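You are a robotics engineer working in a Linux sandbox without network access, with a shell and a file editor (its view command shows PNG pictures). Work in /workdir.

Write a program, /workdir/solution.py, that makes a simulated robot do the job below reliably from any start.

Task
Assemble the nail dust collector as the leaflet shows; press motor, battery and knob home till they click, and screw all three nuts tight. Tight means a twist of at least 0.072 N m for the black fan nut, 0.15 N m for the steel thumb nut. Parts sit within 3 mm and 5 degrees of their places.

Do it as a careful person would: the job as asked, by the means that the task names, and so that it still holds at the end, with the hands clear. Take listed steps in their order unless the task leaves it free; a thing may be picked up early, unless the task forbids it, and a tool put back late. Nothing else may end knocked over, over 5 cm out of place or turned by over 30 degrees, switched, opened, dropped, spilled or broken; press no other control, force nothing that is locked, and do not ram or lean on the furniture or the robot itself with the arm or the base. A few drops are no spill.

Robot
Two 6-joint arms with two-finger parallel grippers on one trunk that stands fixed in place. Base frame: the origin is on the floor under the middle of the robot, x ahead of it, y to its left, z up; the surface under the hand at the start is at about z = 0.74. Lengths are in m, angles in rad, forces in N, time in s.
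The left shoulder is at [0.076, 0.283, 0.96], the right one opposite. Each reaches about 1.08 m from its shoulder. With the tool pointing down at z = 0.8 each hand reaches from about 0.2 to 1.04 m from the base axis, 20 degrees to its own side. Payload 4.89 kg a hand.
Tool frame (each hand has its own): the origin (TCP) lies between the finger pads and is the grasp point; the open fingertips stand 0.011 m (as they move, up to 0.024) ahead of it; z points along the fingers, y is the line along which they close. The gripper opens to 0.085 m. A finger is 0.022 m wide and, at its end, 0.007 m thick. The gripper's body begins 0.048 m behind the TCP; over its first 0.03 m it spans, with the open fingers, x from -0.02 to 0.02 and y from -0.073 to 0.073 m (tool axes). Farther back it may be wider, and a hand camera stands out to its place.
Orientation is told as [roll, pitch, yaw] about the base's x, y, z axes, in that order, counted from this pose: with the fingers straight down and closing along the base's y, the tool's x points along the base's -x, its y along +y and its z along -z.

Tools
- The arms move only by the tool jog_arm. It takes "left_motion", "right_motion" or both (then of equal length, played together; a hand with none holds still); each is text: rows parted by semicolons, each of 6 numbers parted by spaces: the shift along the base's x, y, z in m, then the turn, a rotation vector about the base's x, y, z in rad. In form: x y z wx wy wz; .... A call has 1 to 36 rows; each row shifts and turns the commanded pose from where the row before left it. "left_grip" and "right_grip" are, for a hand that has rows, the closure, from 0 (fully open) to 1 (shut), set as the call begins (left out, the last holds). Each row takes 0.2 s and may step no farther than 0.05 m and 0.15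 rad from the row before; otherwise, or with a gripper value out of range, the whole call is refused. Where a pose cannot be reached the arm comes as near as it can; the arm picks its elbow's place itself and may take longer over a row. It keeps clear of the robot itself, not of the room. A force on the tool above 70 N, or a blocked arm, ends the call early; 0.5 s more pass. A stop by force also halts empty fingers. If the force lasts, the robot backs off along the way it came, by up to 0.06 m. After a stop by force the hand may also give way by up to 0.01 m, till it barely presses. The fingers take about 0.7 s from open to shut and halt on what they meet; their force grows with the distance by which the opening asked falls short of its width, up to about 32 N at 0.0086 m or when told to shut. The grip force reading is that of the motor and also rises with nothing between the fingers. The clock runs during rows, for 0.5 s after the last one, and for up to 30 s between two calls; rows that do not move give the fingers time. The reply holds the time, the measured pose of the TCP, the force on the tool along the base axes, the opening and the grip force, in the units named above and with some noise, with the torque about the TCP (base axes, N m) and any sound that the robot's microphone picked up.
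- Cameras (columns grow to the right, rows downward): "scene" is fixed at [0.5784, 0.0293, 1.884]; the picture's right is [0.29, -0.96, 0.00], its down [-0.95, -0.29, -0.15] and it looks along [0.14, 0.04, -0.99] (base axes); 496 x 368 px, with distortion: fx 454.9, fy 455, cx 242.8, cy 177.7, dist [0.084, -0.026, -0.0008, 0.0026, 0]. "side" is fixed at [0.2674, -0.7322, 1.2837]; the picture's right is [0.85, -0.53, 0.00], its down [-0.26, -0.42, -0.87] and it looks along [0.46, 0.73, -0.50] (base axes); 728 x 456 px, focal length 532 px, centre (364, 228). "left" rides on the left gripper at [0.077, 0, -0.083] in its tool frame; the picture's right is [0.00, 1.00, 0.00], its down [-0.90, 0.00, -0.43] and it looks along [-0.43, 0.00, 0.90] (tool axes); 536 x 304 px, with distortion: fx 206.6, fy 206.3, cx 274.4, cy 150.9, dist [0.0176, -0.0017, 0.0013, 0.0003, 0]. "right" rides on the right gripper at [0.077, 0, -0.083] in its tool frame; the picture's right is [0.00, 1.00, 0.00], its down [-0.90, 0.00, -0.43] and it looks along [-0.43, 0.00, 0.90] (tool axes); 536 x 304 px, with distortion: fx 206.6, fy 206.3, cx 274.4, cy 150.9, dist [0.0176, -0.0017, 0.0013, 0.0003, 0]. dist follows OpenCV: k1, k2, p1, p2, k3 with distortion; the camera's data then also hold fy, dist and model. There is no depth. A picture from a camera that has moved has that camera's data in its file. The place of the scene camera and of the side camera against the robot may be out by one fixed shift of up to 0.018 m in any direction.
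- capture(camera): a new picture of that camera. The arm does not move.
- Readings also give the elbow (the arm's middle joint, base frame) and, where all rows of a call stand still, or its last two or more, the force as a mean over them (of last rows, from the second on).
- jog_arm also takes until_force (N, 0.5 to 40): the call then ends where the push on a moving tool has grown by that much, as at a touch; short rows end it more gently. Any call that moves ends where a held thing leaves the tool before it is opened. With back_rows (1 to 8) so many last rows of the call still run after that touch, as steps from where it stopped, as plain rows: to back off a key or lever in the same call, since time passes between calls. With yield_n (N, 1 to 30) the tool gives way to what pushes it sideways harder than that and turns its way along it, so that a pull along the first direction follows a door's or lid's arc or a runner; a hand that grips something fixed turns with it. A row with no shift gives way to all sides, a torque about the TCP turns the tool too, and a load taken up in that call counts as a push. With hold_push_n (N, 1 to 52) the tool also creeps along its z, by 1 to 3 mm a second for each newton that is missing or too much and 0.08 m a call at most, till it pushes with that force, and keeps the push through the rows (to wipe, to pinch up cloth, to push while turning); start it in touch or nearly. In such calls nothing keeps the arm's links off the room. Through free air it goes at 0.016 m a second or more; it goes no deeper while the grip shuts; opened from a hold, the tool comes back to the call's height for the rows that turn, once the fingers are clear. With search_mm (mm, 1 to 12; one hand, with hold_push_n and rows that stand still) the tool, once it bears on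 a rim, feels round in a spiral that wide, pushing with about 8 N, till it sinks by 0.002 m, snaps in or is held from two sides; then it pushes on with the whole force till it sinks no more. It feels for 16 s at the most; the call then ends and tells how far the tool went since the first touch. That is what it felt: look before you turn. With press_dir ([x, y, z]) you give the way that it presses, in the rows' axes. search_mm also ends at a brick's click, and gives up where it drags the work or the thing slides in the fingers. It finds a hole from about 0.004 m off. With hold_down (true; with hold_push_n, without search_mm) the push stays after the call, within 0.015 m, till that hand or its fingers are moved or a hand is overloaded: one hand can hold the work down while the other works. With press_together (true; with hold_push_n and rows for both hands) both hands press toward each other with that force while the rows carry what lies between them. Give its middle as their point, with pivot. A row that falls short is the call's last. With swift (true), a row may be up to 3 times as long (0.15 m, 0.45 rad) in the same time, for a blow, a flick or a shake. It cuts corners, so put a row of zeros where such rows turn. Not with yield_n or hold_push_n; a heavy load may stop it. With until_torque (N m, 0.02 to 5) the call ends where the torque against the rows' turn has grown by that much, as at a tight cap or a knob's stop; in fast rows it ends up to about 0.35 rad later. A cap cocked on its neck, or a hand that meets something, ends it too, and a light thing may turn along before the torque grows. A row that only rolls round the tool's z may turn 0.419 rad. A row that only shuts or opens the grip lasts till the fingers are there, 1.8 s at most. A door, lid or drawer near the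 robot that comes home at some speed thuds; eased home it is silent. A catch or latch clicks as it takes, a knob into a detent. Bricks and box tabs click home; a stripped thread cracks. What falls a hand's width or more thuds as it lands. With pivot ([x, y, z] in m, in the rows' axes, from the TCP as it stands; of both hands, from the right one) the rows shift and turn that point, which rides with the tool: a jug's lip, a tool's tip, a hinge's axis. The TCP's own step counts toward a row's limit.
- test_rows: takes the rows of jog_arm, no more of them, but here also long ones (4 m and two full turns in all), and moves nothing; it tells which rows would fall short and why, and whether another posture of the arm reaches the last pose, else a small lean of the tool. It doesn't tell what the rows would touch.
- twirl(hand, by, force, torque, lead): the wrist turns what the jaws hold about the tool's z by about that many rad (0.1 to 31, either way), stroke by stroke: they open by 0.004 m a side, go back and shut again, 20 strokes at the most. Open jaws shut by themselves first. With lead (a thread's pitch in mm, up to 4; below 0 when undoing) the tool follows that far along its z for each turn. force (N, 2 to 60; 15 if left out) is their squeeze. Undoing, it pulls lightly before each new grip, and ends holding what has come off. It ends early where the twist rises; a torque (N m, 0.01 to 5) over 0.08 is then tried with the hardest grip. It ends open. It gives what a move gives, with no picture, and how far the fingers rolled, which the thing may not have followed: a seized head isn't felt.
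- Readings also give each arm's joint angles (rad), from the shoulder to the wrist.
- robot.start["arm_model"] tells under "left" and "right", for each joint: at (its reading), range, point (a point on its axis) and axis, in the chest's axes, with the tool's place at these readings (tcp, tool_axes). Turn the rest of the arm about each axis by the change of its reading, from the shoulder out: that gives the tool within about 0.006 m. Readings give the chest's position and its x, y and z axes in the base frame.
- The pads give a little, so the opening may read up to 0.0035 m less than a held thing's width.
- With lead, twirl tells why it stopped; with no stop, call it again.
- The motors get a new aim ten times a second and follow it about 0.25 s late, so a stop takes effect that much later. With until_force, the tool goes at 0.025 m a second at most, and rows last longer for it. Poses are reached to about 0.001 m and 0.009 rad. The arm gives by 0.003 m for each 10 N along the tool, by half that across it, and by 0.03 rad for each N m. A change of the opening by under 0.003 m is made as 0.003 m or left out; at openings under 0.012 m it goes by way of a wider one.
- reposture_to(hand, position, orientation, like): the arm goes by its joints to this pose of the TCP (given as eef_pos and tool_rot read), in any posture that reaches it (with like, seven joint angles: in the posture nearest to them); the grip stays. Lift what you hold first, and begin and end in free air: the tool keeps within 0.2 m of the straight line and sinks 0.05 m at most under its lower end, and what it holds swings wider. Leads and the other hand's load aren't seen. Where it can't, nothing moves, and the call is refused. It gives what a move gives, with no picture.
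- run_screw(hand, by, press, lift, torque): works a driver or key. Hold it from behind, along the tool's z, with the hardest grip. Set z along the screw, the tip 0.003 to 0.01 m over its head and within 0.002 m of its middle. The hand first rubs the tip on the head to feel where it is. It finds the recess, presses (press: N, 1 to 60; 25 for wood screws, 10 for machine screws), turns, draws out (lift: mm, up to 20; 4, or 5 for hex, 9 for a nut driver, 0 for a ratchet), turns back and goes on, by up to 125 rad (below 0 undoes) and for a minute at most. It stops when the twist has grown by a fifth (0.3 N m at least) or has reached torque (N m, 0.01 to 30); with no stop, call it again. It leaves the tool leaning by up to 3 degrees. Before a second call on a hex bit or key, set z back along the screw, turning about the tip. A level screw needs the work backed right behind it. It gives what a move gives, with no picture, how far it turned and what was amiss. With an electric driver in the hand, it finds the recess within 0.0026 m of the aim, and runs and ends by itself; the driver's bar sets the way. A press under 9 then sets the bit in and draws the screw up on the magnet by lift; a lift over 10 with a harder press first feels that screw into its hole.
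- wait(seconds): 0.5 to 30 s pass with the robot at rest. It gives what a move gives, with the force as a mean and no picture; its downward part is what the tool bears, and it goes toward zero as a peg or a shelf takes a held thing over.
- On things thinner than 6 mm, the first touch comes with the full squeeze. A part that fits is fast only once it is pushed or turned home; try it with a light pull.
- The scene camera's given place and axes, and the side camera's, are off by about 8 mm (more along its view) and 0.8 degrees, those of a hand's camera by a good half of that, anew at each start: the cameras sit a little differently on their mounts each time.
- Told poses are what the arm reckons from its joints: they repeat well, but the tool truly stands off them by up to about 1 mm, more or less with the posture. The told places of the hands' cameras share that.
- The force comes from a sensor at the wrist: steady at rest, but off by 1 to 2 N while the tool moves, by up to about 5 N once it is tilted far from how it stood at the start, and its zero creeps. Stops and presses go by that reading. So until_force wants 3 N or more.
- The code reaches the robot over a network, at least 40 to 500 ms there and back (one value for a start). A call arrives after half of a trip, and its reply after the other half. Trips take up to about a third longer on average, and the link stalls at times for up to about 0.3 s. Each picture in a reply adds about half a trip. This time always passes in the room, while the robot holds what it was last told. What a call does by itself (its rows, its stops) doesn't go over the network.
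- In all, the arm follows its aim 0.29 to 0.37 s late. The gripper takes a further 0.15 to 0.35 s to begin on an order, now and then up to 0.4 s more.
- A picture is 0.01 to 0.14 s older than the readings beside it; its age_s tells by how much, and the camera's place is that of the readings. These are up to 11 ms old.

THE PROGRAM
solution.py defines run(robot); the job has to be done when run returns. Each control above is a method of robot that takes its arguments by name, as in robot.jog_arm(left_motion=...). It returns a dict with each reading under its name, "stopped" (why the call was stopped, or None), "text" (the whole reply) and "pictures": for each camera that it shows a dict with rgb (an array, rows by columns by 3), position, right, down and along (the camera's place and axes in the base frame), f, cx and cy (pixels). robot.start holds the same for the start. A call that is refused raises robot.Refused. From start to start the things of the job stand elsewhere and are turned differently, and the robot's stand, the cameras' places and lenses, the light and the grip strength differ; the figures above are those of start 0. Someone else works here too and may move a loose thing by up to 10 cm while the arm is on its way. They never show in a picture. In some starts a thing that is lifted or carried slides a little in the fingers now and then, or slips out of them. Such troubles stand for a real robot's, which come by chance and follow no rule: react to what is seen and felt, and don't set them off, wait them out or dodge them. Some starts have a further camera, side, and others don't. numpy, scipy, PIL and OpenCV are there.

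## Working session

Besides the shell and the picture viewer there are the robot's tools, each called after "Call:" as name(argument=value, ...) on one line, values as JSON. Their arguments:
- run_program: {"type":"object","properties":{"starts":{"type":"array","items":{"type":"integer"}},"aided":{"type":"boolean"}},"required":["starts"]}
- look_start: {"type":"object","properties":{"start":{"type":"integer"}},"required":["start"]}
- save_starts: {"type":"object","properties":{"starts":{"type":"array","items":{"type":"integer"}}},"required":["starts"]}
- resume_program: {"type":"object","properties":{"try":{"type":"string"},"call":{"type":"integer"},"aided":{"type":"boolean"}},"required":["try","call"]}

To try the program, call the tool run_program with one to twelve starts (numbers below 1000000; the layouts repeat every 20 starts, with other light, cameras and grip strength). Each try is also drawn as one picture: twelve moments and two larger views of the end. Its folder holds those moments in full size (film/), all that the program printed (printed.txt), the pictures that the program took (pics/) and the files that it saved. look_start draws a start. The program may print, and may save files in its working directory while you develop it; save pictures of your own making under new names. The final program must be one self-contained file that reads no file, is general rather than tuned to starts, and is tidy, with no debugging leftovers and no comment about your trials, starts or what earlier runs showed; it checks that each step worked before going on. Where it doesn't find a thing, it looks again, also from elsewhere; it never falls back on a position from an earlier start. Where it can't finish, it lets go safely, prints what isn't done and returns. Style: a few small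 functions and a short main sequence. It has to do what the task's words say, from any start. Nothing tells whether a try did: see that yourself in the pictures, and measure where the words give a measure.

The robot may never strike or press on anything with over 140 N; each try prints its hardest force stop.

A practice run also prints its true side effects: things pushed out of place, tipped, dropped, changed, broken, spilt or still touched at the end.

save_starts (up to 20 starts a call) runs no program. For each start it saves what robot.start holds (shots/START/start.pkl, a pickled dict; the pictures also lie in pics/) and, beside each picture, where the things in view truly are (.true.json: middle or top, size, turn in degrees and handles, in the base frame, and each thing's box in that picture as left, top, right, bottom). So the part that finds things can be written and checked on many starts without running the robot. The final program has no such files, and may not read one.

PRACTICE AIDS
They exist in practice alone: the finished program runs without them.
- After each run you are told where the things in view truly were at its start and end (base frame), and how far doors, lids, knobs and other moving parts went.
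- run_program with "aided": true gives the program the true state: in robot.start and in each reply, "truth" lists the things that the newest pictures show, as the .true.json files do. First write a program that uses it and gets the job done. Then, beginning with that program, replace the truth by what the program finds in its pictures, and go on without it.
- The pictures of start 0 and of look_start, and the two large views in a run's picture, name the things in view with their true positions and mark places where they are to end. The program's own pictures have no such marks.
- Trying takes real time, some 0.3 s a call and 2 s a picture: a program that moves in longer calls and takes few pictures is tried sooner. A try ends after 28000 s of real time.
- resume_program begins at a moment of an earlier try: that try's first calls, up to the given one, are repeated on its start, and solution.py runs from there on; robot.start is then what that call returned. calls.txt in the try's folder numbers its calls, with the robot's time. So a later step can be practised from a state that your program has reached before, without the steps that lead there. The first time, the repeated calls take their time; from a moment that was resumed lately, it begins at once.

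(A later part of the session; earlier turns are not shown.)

Call:
run_program(starts=[87,88,89,90,91,92,93,94,77,85,81,64], aided=true)

```text
start 87: the program ran to its end; ended at 2427 s after 1194 calls; force stops 0; side effects: none; picture: runs/026_start87/film.png
truly, at the start (base frame, m): dust collector housing middle [0.631, 0.0, 0.79], turned -81.0 degrees; fan impeller middle [0.678, 0.21, 0.761], turned -90.0 degrees; pleated filter middle [0.747, 0.386, 0.76], turned -29.0 degrees; copper grille middle [0.663, -0.25, 0.764], turned -90.0 degrees; wrist pad middle [0.727, -0.442, 0.761], turned -27.0 degrees; fan motor middle [0.542, 0.423, 0.767], turned -9.0 degrees; black fan nut middle [0.603, 0.376, 0.755], turned -53.0 degrees; steel thumb nut middle [0.533, -0.291, 0.754], turned 13.0 degrees; steel thumb nut middle [0.484, -0.288, 0.751], turned -121.0 degrees; battery pack middle [0.436, -0.454, 0.762], turned 43.0 degrees; speed knob middle [0.576, 0.224, 0.756], turned 131.0 degrees; left dust collector parts board middle [0.616, 0.277, 0.744], turned -90.0 degrees; right dust collector parts board middle [0.623, -0.302, 0.744], turned -90.0 degrees; dust collector leaflet middle [0.87, -0.006, 0.873], turned -92.0 degrees
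truly, at the end (base frame, m): dust collector housing middle [0.632, 0.001, 0.79], turned -80.0 degrees; fan impeller middle [0.625, 0.041, 0.769], turned 143.0 degrees; pleated filter middle [0.625, 0.042, 0.813], turned -81.0 degrees; copper grille middle [0.715, -0.191, 0.795], turned 173.0 degrees; wrist pad middle [0.727, -0.442, 0.76], turned -27.0 degrees; fan motor middle [0.625, 0.042, 0.77], turned -81.0 degrees; black fan nut middle [0.663, 0.093, 0.757], turned -169.0 degrees; steel thumb nut middle [0.553, 0.03, 0.841], turned -136.0 degrees; steel thumb nut middle [0.697, 0.054, 0.841], turned -140.0 degrees; battery pack middle [0.419, 0.001, 0.762], turned -88.0 degrees; speed knob middle [0.573, 0.246, 0.756], turned 121.0 degrees; right dust collector parts board middle [0.623, -0.302, 0.744], turned -90.0 degrees; left dust collector parts board middle [0.616, 0.278, 0.744], turned -90.0 degrees
motor ok 226; impeller ok 139; 312@574 the fan_nut was missed; 328@614 the fan_nut is not where it was; 348@666 the fan_nut was missed; fan_nut FAILED 
458@915 giving up; filter ok 110; 566@1098 the grille lies where the fingers can't get at it; 577@1134 the grille lies where the fingers can't get at it; 588@1175 the grille lies where the fingers can't get at it; 630@1263 the grille lies where the fingers can't get at it; 642@1306 the grille lies where the fingers can't get at it; 653@1341 the grille lies where the fingers can't get at it; 695@1450 the grille lies where the fingers can't get at it; grille FAILED 
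700@1480 giving up; thumb_nut ok 171; 878@1794 the thumb_nut slides over the thread; thumb_nut ok 314; 1079@2202 the battery does not find its way in; 1171@2382 the battery does not click; battery FAILED 
1191@2418 giving up; END 335 views 311 MB

start 88: the program ran to its end; ended at 2700 s after 1360 calls; force stops 0; side effects: none; picture: runs/026_start88/film.png
truly, at the start (base frame, m): dust collector housing middle [0.625, -0.013, 0.79], turned -87.0 degrees; fan impeller middle [0.664, 0.186, 0.761], turned -67.0 degrees; pleated filter middle [0.682, 0.36, 0.76], turned -116.0 degrees; copper grille middle [0.646, -0.243, 0.764], turned -89.0 degrees; wrist pad middle [0.659, -0.4, 0.762], turned 15.0 degrees; fan motor middle [0.539, 0.329, 0.77], turned -111.0 degrees; black fan nut middle [0.561, 0.252, 0.755], turned -30.0 degrees; steel thumb nut middle [0.433, -0.335, 0.747], turned 145.0 degrees; steel thumb nut middle [0.491, -0.306, 0.754], turned 150.0 degrees; battery pack middle [0.456, -0.394, 0.767], turned 88.0 degrees; speed knob middle [0.541, 0.208, 0.756], turned -89.0 degrees; left dust collector parts board middle [0.616, 0.279, 0.744], turned -89.0 degrees; right dust collector parts board middle [0.606, -0.296, 0.744], turned -89.0 degrees
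truly, at the end (base frame, m): dust collector housing middle [0.635, -0.005, 0.79], turned -88.0 degrees; fan impeller middle [0.633, 0.036, 0.769], turned -134.0 degrees; pleated filter middle [0.634, 0.037, 0.813], turned 92.0 degrees; copper grille middle [0.63, -0.061, 0.828], turned -92.0 degrees; wrist pad middle [0.659, -0.4, 0.762], turned 15.0 degrees; fan motor middle [0.634, 0.037, 0.77], turned -89.0 degrees; black fan nut middle [0.634, 0.037, 0.793], turned -121.0 degrees; steel thumb nut middle [0.561, 0.034, 0.841], turned 117.0 degrees; steel thumb nut middle [0.706, 0.039, 0.841], turned 12.0 degrees; battery pack middle [0.637, -0.17, 0.767], turned 98.0 degrees; speed knob middle [0.541, 0.208, 0.756], turned -89.0 degrees; right dust collector parts board middle [0.606, -0.296, 0.744], turned -89.0 degrees; left dust collector parts board middle [0.616, 0.279, 0.744], turned -89.0 degrees
motor ok 120; impeller ok 109; 241@410 the fan_nut slides over the thread; fan_nut ok 258; filter ok 186; 466@826 the grille lies where the fingers can't get at it; 477@862 the grille lies where the fingers can't get at it; 488@900 the grille lies where the fingers can't get at it; 531@987 the grille lies where the fingers can't get at it; 542@1017 the grille lies where the fingers can't get at it; 553@1047 the grille lies where the fingers can't get at it; 596@1136 the grille lies where the fingers can't get at it; 607@1165 the grille lies where the fingers can't get at it; 618@1198 the grille lies where the fingers can't get at it; grille FAILED 
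622@1218 giving up; thumb_nut ok 108; 721@1396 the thumb_nut can't be reached: the fingers met something; 741@1436 the thumb_nut was missed; 758@1470 the thumb_nut can't be reached: the fingers met something; 806@1550 the thumb_nut can't be reached: the fingers met something; 824@1584 the thumb_nut can't be reached: the fingers met something; 849@1624 the thumb_nut slides over the thread; thumb_nut FAILED 
937@1780 giving up; 995@1883 the battery is not where it was; 1020@1931 the housing is not to be seen; 1043@1982 the housing is not to be seen; 1066@2034 the housing is not to be seen; 1089@2085 the housing is not to be seen; 1112@2135 the housing is not to be seen; 1135@2186 the housing is not to be seen; battery FAILED 
1155@2234 giving up; 1178@2280 the housing is not to be seen; 1201@2332 the housing is not to be seen; 1224@2384 the housing is not to be seen; 1247@2436 the housing is not to be seen; 1270@2488 the housing is not to be seen; 1293@2540 the housing is not to be seen; 1316@2592 the housing is not to be seen; 1339@2644 the housing is not to be seen; pad FAILED 
1359@2692 giving up; END 462 views 304 MB

start 89: the program ran to its end; ended at 2565 s after 1209 calls; force stops 0; side effects: none; picture: runs/026_start89/film.png
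truly, at the start (base frame, m): dust collector housing middle [0.707, -0.027, 0.79], turned -87.0 degrees; fan impeller middle [0.785, 0.214, 0.761], turned -90.0 degrees; pleated filter middle [0.827, 0.422, 0.759], turned -85.0 degrees; copper grille middle [0.754, -0.248, 0.764], turned -177.0 degrees; wrist pad middle [0.795, -0.435, 0.762], turned -128.0 degrees; fan motor middle [0.682, 0.309, 0.77], turned -178.0 degrees; black fan nut middle [0.64, 0.419, 0.751], turned -43.0 degrees; steel thumb nut middle [0.63, -0.337, 0.754], turned 138.0 degrees; steel thumb nut middle [0.585, -0.391, 0.751], turned 49.0 degrees; battery pack middle [0.623, -0.465, 0.766], turned 27.0 degrees; speed knob middle [0.674, 0.163, 0.756], turned -95.0 degrees; left dust collector parts board middle [0.723, 0.282, 0.744], turned -90.0 degrees; right dust collector parts board middle [0.723, -0.302, 0.744], turned -90.0 degrees
truly, at the end (base frame, m): dust collector housing middle [0.706, -0.027, 0.79], turned -87.0 degrees; fan impeller middle [0.766, 0.216, 0.761], turned 19.0 degrees; pleated filter middle [0.702, 0.03, 0.823], turned -90.0 degrees; copper grille middle [0.722, -0.065, 0.833], turned 114.0 degrees; wrist pad middle [0.795, -0.435, 0.762], turned -128.0 degrees; fan motor middle [0.704, 0.015, 0.77], turned -87.0 degrees; black fan nut middle [0.704, 0.015, 0.793], turned -25.0 degrees; steel thumb nut middle [0.63, -0.337, 0.754], turned 138.0 degrees; steel thumb nut middle [0.585, -0.391, 0.751], turned 49.0 degrees; battery pack middle [0.623, -0.465, 0.766], turned 27.0 degrees; speed knob middle [0.674, 0.163, 0.756], turned -95.0 degrees; right dust collector parts board middle [0.723, -0.302, 0.744], turned -90.0 degrees; left dust collector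 parts board middle [0.723, 0.282, 0.744], turned -90.0 degrees
motor ok 264; 243@451 the impeller was missed; 257@476 the impeller lies where the fingers can't get at it; 269@531 the impeller lies where the fingers can't get at it; 368@785 the impeller was missed; impeller FAILED 
385@816 giving up; 487@1008 the fan_nut slides over the thread; fan_nut ok 365; 591@1197 the filter lies where the fingers can't get at it; 603@1250 the filter lies where the fingers can't get at it; 615@1283 the filter lies where the fingers can't get at it; filter FAILED 
775@1634 giving up; 832@1734 the housing is not to be seen; 859@1790 the housing is not to be seen; 886@1850 the housing is not to be seen; 913@1907 the housing is not to be seen; 940@1968 the housing is not to be seen; 967@2031 the housing is not to be seen; 994@2089 the housing is not to be seen; grille FAILED 
995@2089 giving up; 1022@2150 the housing is not to be seen; 1049@2211 the housing is not to be seen; 1076@2271 the housing is not to be seen; 1103@2322 the housing is not to be seen; 1130@2378 the housing is not to be seen; 1157@2430 the housing is not to be seen; 1184@2495 the housing is not to be seen; thumb_nut FAILED 
1208@2557 giving up; END 404 views 329 MB

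start 90: the program ran to its end; ended at 2366 s after 1185 calls; force stops 0; side effects: none; picture: runs/026_start90/film.png
truly, at the start (base frame, m): dust collector housing middle [0.629, -0.018, 0.79], turned -93.0 degrees; fan impeller middle [0.561, 0.232, 0.761], turned -20.0 degrees; pleated filter middle [0.745, 0.366, 0.76], turned 117.0 degrees; copper grille middle [0.663, -0.25, 0.764], turned -90.0 degrees; wrist pad middle [0.75, -0.405, 0.762], turned 24.0 degrees; fan motor middle [0.57, 0.347, 0.77], turned 37.0 degrees; black fan nut middle [0.623, 0.396, 0.755], turned 171.0 degrees; steel thumb nut middle [0.453, -0.456, 0.747], turned -171.0 degrees; steel thumb nut middle [0.547, -0.252, 0.754], turned -167.0 degrees; battery pack middle [0.431, -0.238, 0.762], turned 84.0 degrees; speed knob middle [0.627, 0.325, 0.756], turned 91.0 degrees; right dust collector parts board middle [0.623, -0.302, 0.744], turned -90.0 degrees; left dust collector parts board middle [0.623, 0.282, 0.744], turned -90.0 degrees; dust collector leaflet middle [0.88, -0.023, 0.873], turned -90.0 degrees
truly, at the end (base frame, m): dust collector housing middle [0.628, -0.018, 0.79], turned -93.0 degrees; fan impeller middle [0.63, 0.024, 0.769], turned -6.0 degrees; pleated filter middle [0.63, 0.025, 0.813], turned 87.0 degrees; copper grille middle [0.63, 0.024, 0.827], turned -93.0 degrees; wrist pad middle [0.36, 0.034, 0.754], turned 69.0 degrees; fan motor middle [0.63, 0.024, 0.77], turned -93.0 degrees; black fan nut middle [0.653, 0.07, 0.757], turned 75.0 degrees; steel thumb nut middle [0.557, 0.028, 0.841], turned 49.0 degrees; steel thumb nut middle [0.703, 0.021, 0.841], turned 134.0 degrees; battery pack middle [0.649, -0.091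, 0.802], turned 87.0 degrees; speed knob middle [0.57, -0.087, 0.818], turned 132.0 degrees; right dust collector parts board middle [0.623, -0.302, 0.744], turned -90.0 degrees; left dust collector parts board middle [0.623, 0.282, 0.744], turned -90.0 degrees
motor ok 149; impeller ok 95; 291@582 the fan_nut was missed; 321@642 the fan_nut was missed; fan_nut FAILED 
393@797 giving up; filter ok 99; grille ok 136; 590@1192 the thumb_nut slides over the thread; 672@1345 the thumb_nut slipped out; thumb_nut ok 383; thumb_nut ok 125; battery ok 104; 861@1696 the pad slipped out; 898@1791 the pad slipped out; pad FAILED 
1043@2096 giving up; 1099@2196 the knob has shifted in the fingers; 1127@2247 the knob can't be reached: the fingers met something; 1147@2282 the knob can't be reached: the fingers met something; knob ok 259; END 319 views 310 MB

start 91: the program ran to its end; ended at 1744 s after 929 calls; force stops 0; side effects: none; picture: runs/026_start91/film.png
truly, at the start (base frame, m): dust collector housing middle [0.6, -0.03, 0.79], turned -88.0 degrees; fan impeller middle [0.691, 0.185, 0.761], turned 11.0 degrees; pleated filter middle [0.684, 0.404, 0.76], turned -41.0 degrees; copper grille middle [0.656, -0.244, 0.764], turned -89.0 degrees; wrist pad middle [0.643, -0.402, 0.762], turned 168.0 degrees; fan motor middle [0.547, 0.352, 0.77], turned -90.0 degrees; black fan nut middle [0.58, 0.243, 0.755], turned -134.0 degrees; steel thumb nut middle [0.501, -0.234, 0.754], turned -1.0 degrees; steel thumb nut middle [0.509, -0.432, 0.753], turned -89.0 degrees; battery pack middle [0.378, -0.267, 0.762], turned -3.0 degrees; speed knob middle [0.571, 0.182, 0.756], turned 156.0 degrees; left dust collector parts board middle [0.622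, 0.282, 0.744], turned -90.0 degrees; right dust collector parts board middle [0.617, -0.296, 0.744], turned -89.0 degrees; dust collector leaflet middle [0.883, -0.026, 0.873], turned -89.0 degrees
truly, at the end (base frame, m): dust collector housing middle [0.599, -0.03, 0.79], turned -87.0 degrees; fan impeller middle [0.598, 0.012, 0.769], turned 92.0 degrees; pleated filter middle [0.598, 0.012, 0.813], turned -87.0 degrees; copper grille middle [0.598, 0.013, 0.827], turned -87.0 degrees; wrist pad middle [0.387, -0.11, 0.754], turned -175.0 degrees; fan motor middle [0.598, 0.012, 0.77], turned -177.0 degrees; black fan nut middle [0.598, 0.012, 0.793], turned 85.0 degrees; steel thumb nut middle [0.525, 0.009, 0.841], turned -38.0 degrees; steel thumb nut middle [0.67, 0.016, 0.841], turned -127.0 degrees; battery pack middle [0.627, -0.101, 0.802], turned 92.0 degrees; speed knob middle [0.548, -0.104, 0.818], turned 159.0 degrees; right dust collector parts board middle [0.619, -0.293, 0.744], turned -88.0 degrees; left dust collector parts board middle [0.622, 0.282, 0.744], turned -90.0 degrees
motor ok 118; impeller ok 114; fan_nut ok 92; filter ok 143; grille ok 108; thumb_nut ok 99; thumb_nut ok 197; battery ok 190; pad FAILED 
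850@1609 giving up; knob ok 126; END 230 views 247 MB

start 92: the program ran to its end; ended at 2194 s after 1100 calls; force stops 0; side effects: none; picture: runs/026_start92/film.png
truly, at the start (base frame, m): dust collector housing middle [0.67, 0.033, 0.79], turned -84.0 degrees; fan impeller middle [0.735, 0.264, 0.761], turned -90.0 degrees; pleated filter middle [0.801, 0.445, 0.76], turned -53.0 degrees; copper grille middle [0.713, -0.2, 0.764], turned -90.0 degrees; wrist pad middle [0.712, -0.391, 0.761], turned 93.0 degrees; fan motor middle [0.598, 0.447, 0.77], turned -11.0 degrees; black fan nut middle [0.637, 0.356, 0.755], turned 28.0 degrees; steel thumb nut middle [0.467, -0.226, 0.747], turned -147.0 degrees; steel thumb nut middle [0.537, -0.332, 0.752], turned -83.0 degrees; battery pack middle [0.567, -0.407, 0.766], turned 79.0 degrees; speed knob middle [0.59, 0.34, 0.756], turned -2.0 degrees; left dust collector parts board middle [0.673, 0.332, 0.744], turned -90.0 degrees; right dust collector parts board middle [0.673, -0.252, 0.744], turned -90.0 degrees
truly, at the end (base frame, m): dust collector housing middle [0.669, 0.035, 0.79], turned -84.0 degrees; fan impeller middle [0.665, 0.077, 0.773], turned -24.0 degrees; pleated filter middle [0.664, 0.076, 0.814], turned -84.0 degrees; copper grille middle [0.664, 0.076, 0.827], turned 96.0 degrees; wrist pad middle [0.484, 0.15, 0.754], turned 88.0 degrees; fan motor middle [0.665, 0.077, 0.774], turned 21.0 degrees; black fan nut middle [0.664, 0.077, 0.795], turned -4.0 degrees; steel thumb nut middle [0.737, 0.085, 0.841], turned 173.0 degrees; steel thumb nut middle [0.592, 0.068, 0.841], turned -71.0 degrees; battery pack middle [0.454, 0.003, 0.762], turned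 0.0 degrees; speed knob middle [0.622, -0.043, 0.818], turned -4.0 degrees; left dust collector parts board middle [0.673, 0.332, 0.744], turned -90.0 degrees; right dust collector parts board middle [0.674, -0.255, 0.744], turned -90.0 degrees
motor ok 185; impeller ok 136; The motor's catch may be open.
fan_nut ok 169; filter ok 89; grille ok 136; thumb_nut ok 182; thumb_nut ok 155; 671@1258 the battery can't be reached: the fingers met something; 689@1290 the battery is not where it was; 705@1328 the battery is not where it was; 773@1513 the battery was missed; battery FAILED 
819@1599 giving up; 838@1646 the pad is not where it was; pad FAILED 
1025@2051 giving up; knob ok 134; END 280 views 298 MB

start 93: the program ran to its end; ended at 1926 s after 950 calls; force stops 0; side effects: none; picture: runs/026_start93/film.png
truly, at the start (base frame, m): dust collector housing middle [0.67, -0.021, 0.79], turned -95.0 degrees; fan impeller middle [0.723, 0.213, 0.761], turned -92.0 degrees; pleated filter middle [0.779, 0.404, 0.76], turned -179.0 degrees; copper grille middle [0.713, -0.25, 0.764], turned -90.0 degrees; wrist pad middle [0.698, -0.441, 0.761], turned 99.0 degrees; fan motor middle [0.59, 0.414, 0.77], turned -113.0 degrees; black fan nut middle [0.626, 0.313, 0.755], turned -116.0 degrees; steel thumb nut middle [0.498, -0.24, 0.747], turned 79.0 degrees; steel thumb nut middle [0.567, -0.423, 0.754], turned 28.0 degrees; battery pack middle [0.409, -0.259, 0.762], turned -6.0 degrees; speed knob middle [0.616, 0.203, 0.756], turned -179.0 degrees; left dust collector parts board middle [0.664, 0.284, 0.744], turned -92.0 degrees; right dust collector parts board middle [0.673, -0.302, 0.744], turned -90.0 degrees
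truly, at the end (base frame, m): dust collector housing middle [0.67, -0.021, 0.79], turned -95.0 degrees; fan impeller middle [0.674, 0.021, 0.769], turned -51.0 degrees; pleated filter middle [0.674, 0.021, 0.813], turned -95.0 degrees; copper grille middle [0.675, 0.021, 0.827], turned 85.0 degrees; wrist pad middle [0.688, -0.095, 0.825], turned 85.0 degrees; fan motor middle [0.674, 0.021, 0.77], turned 85.0 degrees; black fan nut middle [0.674, 0.021, 0.793], turned 130.0 degrees; steel thumb nut middle [0.602, 0.028, 0.841], turned -69.0 degrees; steel thumb nut middle [0.747, 0.014, 0.841], turned 133.0 degrees; battery pack middle [0.687, -0.095, 0.802], turned -96.0 degrees; speed knob middle [0.609, -0.087, 0.818], turned -180.0 degrees; left dust collector parts board middle [0.664, 0.284, 0.744], turned -92.0 degrees; right dust collector parts board middle [0.673, -0.302, 0.744], turned -90.0 degrees
motor ok 268; impeller ok 184; fan_nut ok 114; 380@743 the filter lies where the fingers can't get at it; 391@780 the filter lies where the fingers can't get at it; 402@818 the filter lies where the fingers can't get at it; filter ok 293; 514@1053 the grille slipped out; grille ok 169; 599@1214 the thumb_nut can't be reached: the fingers met something; 617@1246 the thumb_nut is not where it was; thumb_nut ok 204; 666@1354 the thumb_nut can't be reached: the fingers met something; 683@1391 the thumb_nut can't be reached: the fingers met something; thumb_nut ok 174; battery ok 162; pad ok 117; knob ok 129; END 264 views 304 MB

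start 94: the program ran to its end; ended at 2439 s after 1204 calls; force stops 0; side effects: none; picture: runs/026_start94/film.png
truly, at the start (base frame, m): dust collector housing middle [0.653, 0.054, 0.79], turned -89.0 degrees; fan impeller middle [0.716, 0.254, 0.761], turned -95.0 degrees; pleated filter middle [0.806, 0.444, 0.76], turned 64.0 degrees; copper grille middle [0.713, -0.2, 0.764], turned -90.0 degrees; wrist pad middle [0.773, -0.365, 0.762], turned 8.0 degrees; fan motor middle [0.595, 0.459, 0.77], turned 102.0 degrees; black fan nut middle [0.634, 0.27, 0.755], turned -130.0 degrees; steel thumb nut middle [0.492, -0.348, 0.747], turned -32.0 degrees; steel thumb nut middle [0.465, -0.399, 0.747], turned 108.0 degrees; battery pack middle [0.484, -0.166, 0.762], turned -153.0 degrees; speed knob middle [0.672, 0.429, 0.756], turned 49.0 degrees; right dust collector parts board middle [0.673, -0.252, 0.744], turned -90.0 degrees; left dust collector parts board middle [0.66, 0.327, 0.744], turned -95.0 degrees
truly, at the end (base frame, m): 
motor ok 131; impeller ok 150; fan_nut ok 102; filter ok 171; 389@744 the grille lies where the fingers can't get at it; 400@784 the grille lies where the fingers can't get at it; grille ok 217; thumb_nut ok 124; thumb_nut FAILED 
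728@1443 giving up; 746@1472 the battery is not where it was; 809@1622 the battery was missed; 830@1661 the battery was missed; battery FAILED 
935@1897 giving up; pad ok 116; 1110@2271 the knob does not find its way in; knob ok 404; END 338 views 322 MB

start 77: the program ran to its end; ended at 2411 s after 1212 calls; force stops 0; side effects: none; picture: runs/026_start77/film.png
truly, at the start (base frame, m): dust collector housing middle [0.861, 0.029, 0.79], turned -81.0 degrees; fan impeller middle [0.918, 0.241, 0.761], turned 26.0 degrees; pleated filter middle [0.937, 0.414, 0.76], turned 77.0 degrees; copper grille middle [0.913, -0.2, 0.764], turned -90.0 degrees; wrist pad middle [0.927, -0.361, 0.762], turned 56.0 degrees; fan motor middle [0.798, 0.402, 0.77], turned -90.0 degrees; black fan nut middle [0.793, 0.332, 0.755], turned -90.0 degrees; steel thumb nut middle [0.796, -0.276, 0.754], turned 132.0 degrees; steel thumb nut middle [0.679, -0.413, 0.747], turned -56.0 degrees; battery pack middle [0.685, -0.271, 0.762], turned -2.0 degrees; speed knob middle [0.831, 0.459, 0.756], turned 140.0 degrees; left dust collector parts board middle [0.873, 0.332, 0.744], turned -90.0 degrees
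truly, at the end (base frame, m): dust collector housing middle [0.822, 0.03, 0.79], turned -80.0 degrees; fan impeller middle [0.815, 0.071, 0.769], turned 7.0 degrees; pleated filter middle [0.815, 0.071, 0.813], turned 100.0 degrees; copper grille middle [0.815, 0.071, 0.827], turned 100.0 degrees; wrist pad middle [0.927, -0.361, 0.762], turned 56.0 degrees; fan motor middle [0.815, 0.071, 0.77], turned -170.0 degrees; black fan nut middle [0.833, 0.123, 0.757], turned -81.0 degrees; steel thumb nut middle [0.755, 0.018, 0.836], turned 134.0 degrees; steel thumb nut middle [0.743, 0.059, 0.841], turned 179.0 degrees; battery pack middle [0.685, -0.271, 0.762], turned -2.0 degrees; speed knob middle [0.831, 0.459, 0.756], turned 140.0 degrees
87@157 the motor is not where it was; motor ok 249; impeller ok 165; 354@666 the fan_nut was missed; 375@705 the fan_nut was missed; 393@740 the fan_nut is not where it was; 508@998 the fan_nut was missed; fan_nut FAILED 
511@1001 giving up; filter ok 177; 670@1309 the grille lies where the fingers can't get at it; 681@1350 the grille lies where the fingers can't get at it; 692@1392 the grille lies where the fingers can't get at it; 793@1612 the housing is not to be seen; grille FAILED 
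805@1633 giving up; 857@1731 the housing is not to be seen; 900@1833 the thumb_nut can't be reached: the fingers met something; thumb_nut ok 316; 989@2008 the housing is not to be made out; 1002@2036 the thumb_nut is not where it was; 1027@2084 the thumb_nut can't be reached: the fingers met something; 1066@2164 the thumb_nut can't be reached: the fingers met something; thumb_nut FAILED 
1210@2402 giving up; END 417 views 353 MB

start 85: the program ran to its end; ended at 2626 s after 1354 calls; force stops 0; side effects: none; picture: runs/026_start85/film.png
truly, at the start (base frame, m): dust collector housing middle [0.672, 0.056, 0.79], turned -91.0 degrees; fan impeller middle [0.71, 0.284, 0.761], turned 2.0 degrees; pleated filter middle [0.773, 0.447, 0.76], turned 49.0 degrees; copper grille middle [0.713, -0.2, 0.764], turned -90.0 degrees; wrist pad middle [0.747, -0.385, 0.762], turned 144.0 degrees; fan motor middle [0.623, 0.435, 0.77], turned -76.0 degrees; black fan nut middle [0.593, 0.211, 0.755], turned -99.0 degrees; steel thumb nut middle [0.421, -0.249, 0.747], turned 55.0 degrees; steel thumb nut middle [0.535, -0.233, 0.751], turned -76.0 degrees; battery pack middle [0.499, -0.374, 0.759], turned 6.0 degrees; speed knob middle [0.61, 0.26, 0.756], turned -90.0 degrees; left dust collector parts board middle [0.673, 0.332, 0.744], turned -90.0 degrees; right dust collector parts board middle [0.673, -0.252, 0.744], turned -90.0 degrees
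truly, at the end (base frame, m): dust collector housing middle [0.672, 0.056, 0.79], turned -91.0 degrees; fan impeller middle [0.673, 0.098, 0.769], turned -90.0 degrees; pleated filter middle [0.672, 0.098, 0.813], turned 89.0 degrees; copper grille middle [0.673, 0.099, 0.827], turned -91.0 degrees; wrist pad middle [0.695, -0.016, 0.825], turned 89.0 degrees; fan motor middle [0.672, 0.098, 0.77], turned -2.0 degrees; black fan nut middle [0.626, 0.118, 0.757], turned -3.0 degrees; steel thumb nut middle [0.599, 0.099, 0.841], turned -81.0 degrees; steel thumb nut middle [0.745, 0.097, 0.841], turned 128.0 degrees; battery pack middle [0.695, -0.016, 0.802], turned 89.0 degrees; speed knob middle [0.616, -0.015, 0.818], turned 47.0 degrees; left dust collector parts board middle [0.673, 0.332, 0.744], turned -90.0 degrees; right dust collector parts board middle [0.673, -0.251, 0.744], turned -90.0 degrees
motor ok 133; impeller ok 114; fan_nut FAILED 
406@798 giving up; 446@862 the filter lies where the fingers can't get at it; 458@904 the filter lies where the fingers can't get at it; 470@933 the filter lies where the fingers can't get at it; filter ok 290; grille ok 148; thumb_nut ok 228; 804@1596 the thumb_nut slides over the thread; 836@1654 the thumb_nut slipped out; thumb_nut ok 339; 1015@1978 the battery does not click; battery ok 341; pad ok 124; 1255@2451 the knob does not find its way in; knob ok 349; END 380 views 304 MB

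start 81: the program ran to its end; ended at 2078 s after 1003 calls; force stops 0; side effects: none; picture: runs/026_start81/film.png
truly, at the start (base frame, m): dust collector housing middle [0.771, 0.029, 0.79], turned -104.0 degrees; fan impeller middle [0.835, 0.264, 0.761], turned -90.0 degrees; pleated filter middle [0.912, 0.441, 0.759], turned 62.0 degrees; copper grille middle [0.813, -0.2, 0.764], turned -90.0 degrees; wrist pad middle [0.753, -0.342, 0.762], turned -79.0 degrees; fan motor middle [0.713, 0.443, 0.77], turned -23.0 degrees; black fan nut middle [0.756, 0.315, 0.755], turned -56.0 degrees; steel thumb nut middle [0.651, -0.169, 0.754], turned -78.0 degrees; steel thumb nut middle [0.498, -0.356, 0.747], turned 173.0 degrees; battery pack middle [0.625, -0.282, 0.767], turned 10.0 degrees; speed knob middle [0.731, 0.382, 0.756], turned -144.0 degrees; right dust collector parts board middle [0.773, -0.252, 0.744], turned -90.0 degrees; left dust collector parts board middle [0.773, 0.332, 0.744], turned -90.0 degrees
truly, at the end (base frame, m): dust collector housing middle [0.77, 0.029, 0.79], turned -104.0 degrees; fan impeller middle [0.781, 0.07, 0.769], turned 165.0 degrees; pleated filter middle [0.78, 0.07, 0.813], turned 76.0 degrees; copper grille middle [0.78, 0.07, 0.827], turned 76.0 degrees; wrist pad middle [0.775, -0.047, 0.825], turned -104.0 degrees; fan motor middle [0.78, 0.07, 0.77], turned 166.0 degrees; black fan nut middle [0.774, 0.12, 0.762], turned -9.0 degrees; steel thumb nut middle [0.851, 0.052, 0.841], turned 160.0 degrees; steel thumb nut middle [0.71, 0.088, 0.841], turned 118.0 degrees; battery pack middle [0.775, -0.046, 0.802], turned 75.0 degrees; speed knob middle [0.699, -0.027, 0.818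], turned -89.0 degrees; left dust collector parts board middle [0.773, 0.332, 0.744], turned -90.0 degrees
motor ok 283; impeller ok 115; fan_nut FAILED 
450@948 giving up; 468@979 the filter is not where it was; filter ok 325; grille ok 164; thumb_nut ok 110; thumb_nut ok 112; battery ok 127; pad ok 117; knob ok 164; END 296 views 316 MB

start 64: the program ran to its end; ended at 2060 s after 1158 calls; force stops 0; side effects: none; picture: runs/026_start64/film.png
truly, at the start (base frame, m): dust collector housing middle [0.599, -0.005, 0.79], turned -89.0 degrees; fan impeller middle [0.685, 0.214, 0.761], turned -90.0 degrees; pleated filter middle [0.762, 0.371, 0.759], turned -139.0 degrees; copper grille middle [0.663, -0.25, 0.764], turned -90.0 degrees; wrist pad middle [0.642, -0.419, 0.762], turned 161.0 degrees; fan motor middle [0.54, 0.375, 0.77], turned 83.0 degrees; black fan nut middle [0.589, 0.222, 0.755], turned -21.0 degrees; steel thumb nut middle [0.532, -0.329, 0.754], turned -50.0 degrees; steel thumb nut middle [0.439, -0.29, 0.747], turned 0.0 degrees; battery pack middle [0.538, -0.22, 0.77], turned 10.0 degrees; speed knob middle [0.614, 0.341, 0.756], turned 13.0 degrees; left dust collector parts board middle [0.623, 0.282, 0.744], turned -90.0 degrees; right dust collector parts board middle [0.623, -0.302, 0.744], turned -90.0 degrees; dust collector leaflet middle [0.876, -0.025, 0.873], turned -90.0 degrees
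truly, at the end (base frame, m): dust collector housing middle [0.594, -0.008, 0.79], turned -91.0 degrees; fan impeller middle [0.595, 0.035, 0.769], turned 43.0 degrees; pleated filter middle [0.595, 0.034, 0.813], turned -91.0 degrees; copper grille middle [0.595, 0.034, 0.827], turned 89.0 degrees; wrist pad middle [0.616, -0.081, 0.825], turned 89.0 degrees; fan motor middle [0.595, 0.034, 0.77], turned -91.0 degrees; black fan nut middle [0.595, 0.034, 0.793], turned -178.0 degrees; steel thumb nut middle [0.522, 0.036, 0.841], turned 21.0 degrees; steel thumb nut middle [0.621, -0.077, 0.792], turned 89.0 degrees; battery pack middle [0.378, -0.038, 0.762], turned 25.0 degrees; speed knob middle [0.537, -0.078, 0.818], turned 1.0 degrees; right dust collector parts board middle [0.623, -0.302, 0.744], turned -90.0 degrees; left dust collector parts board middle [0.623, 0.282, 0.744], turned -90.0 degrees
motor ok 168; impeller ok 132; 254@425 the fan_nut slipped out; 291@479 the fan_nut slipped out; fan_nut ok 140; 345@564 the filter slipped out; filter ok 91; 431@709 the grille slipped out; grille ok 140; 513@846 the thumb_nut slipped out; thumb_nut ok 148; 721@1226 the thumb_nut was missed; thumb_nut FAILED 
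800@1365 giving up; 907@1566 the battery does not find its way in; 1015@1788 the battery does not find its way in; battery FAILED 
1030@1818 giving up; pad ok 118; knob ok 115; END 308 views 314 MB
```

```bash
cd /workdir; wc -l src/*; ls runs | tail -15; cat mk; cat stp; cat lg
```

```text
  146 src/10_geometry.py
  181 src/20_vision.py
  204 src/22_find.py
   92 src/25_models.py
  189 src/30_hand.py
  288 src/40_bench.py
  401 src/50_job.py
 1501 total
025_start84
025_start85
025_start86
026_start64
026_start77
026_start81
026_start85
026_start87
026_start88
026_start89
026_start90
026_start91
026_start92
026_start93
026_start94
#!/bin/bash
cd /workdir; cat src/[0-9]*.py "$@" > solution.py; python3 -m py_compile solution.py
#!/bin/bash
# stp run stepindex(1..10)
awk -v k=$2 '/install =====/{n++} n==k' /workdir/runs/$1/log.txt | sed "s/ cpu[0-9]*//; s/{'until_torque': 0.08}/roll/; s/{'until_force': /feel{/; s/'hold_push_n': /push /; s/; the commanded pose is now the measured one//; s/  */ /g" | cut -c1-${W:-200}
#!/bin/bash
# lg run from to  (call numbers)
awk -v a=$2 -v b=$3 '{ if (match($0,/^[0-9]+@/)) n=substr($0,1,RLENGTH-1)+0; if (n>=a && n<=b) print }' /workdir/runs/$1/log.txt | sed "s/ cpu[0-9]*//; s/{'until_torque': 0.08}/roll/; s/{'until_force': /feel{/; s/'hold_push_n': /push /; s/  */ /g" | cut -c1-${W:-190}
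```

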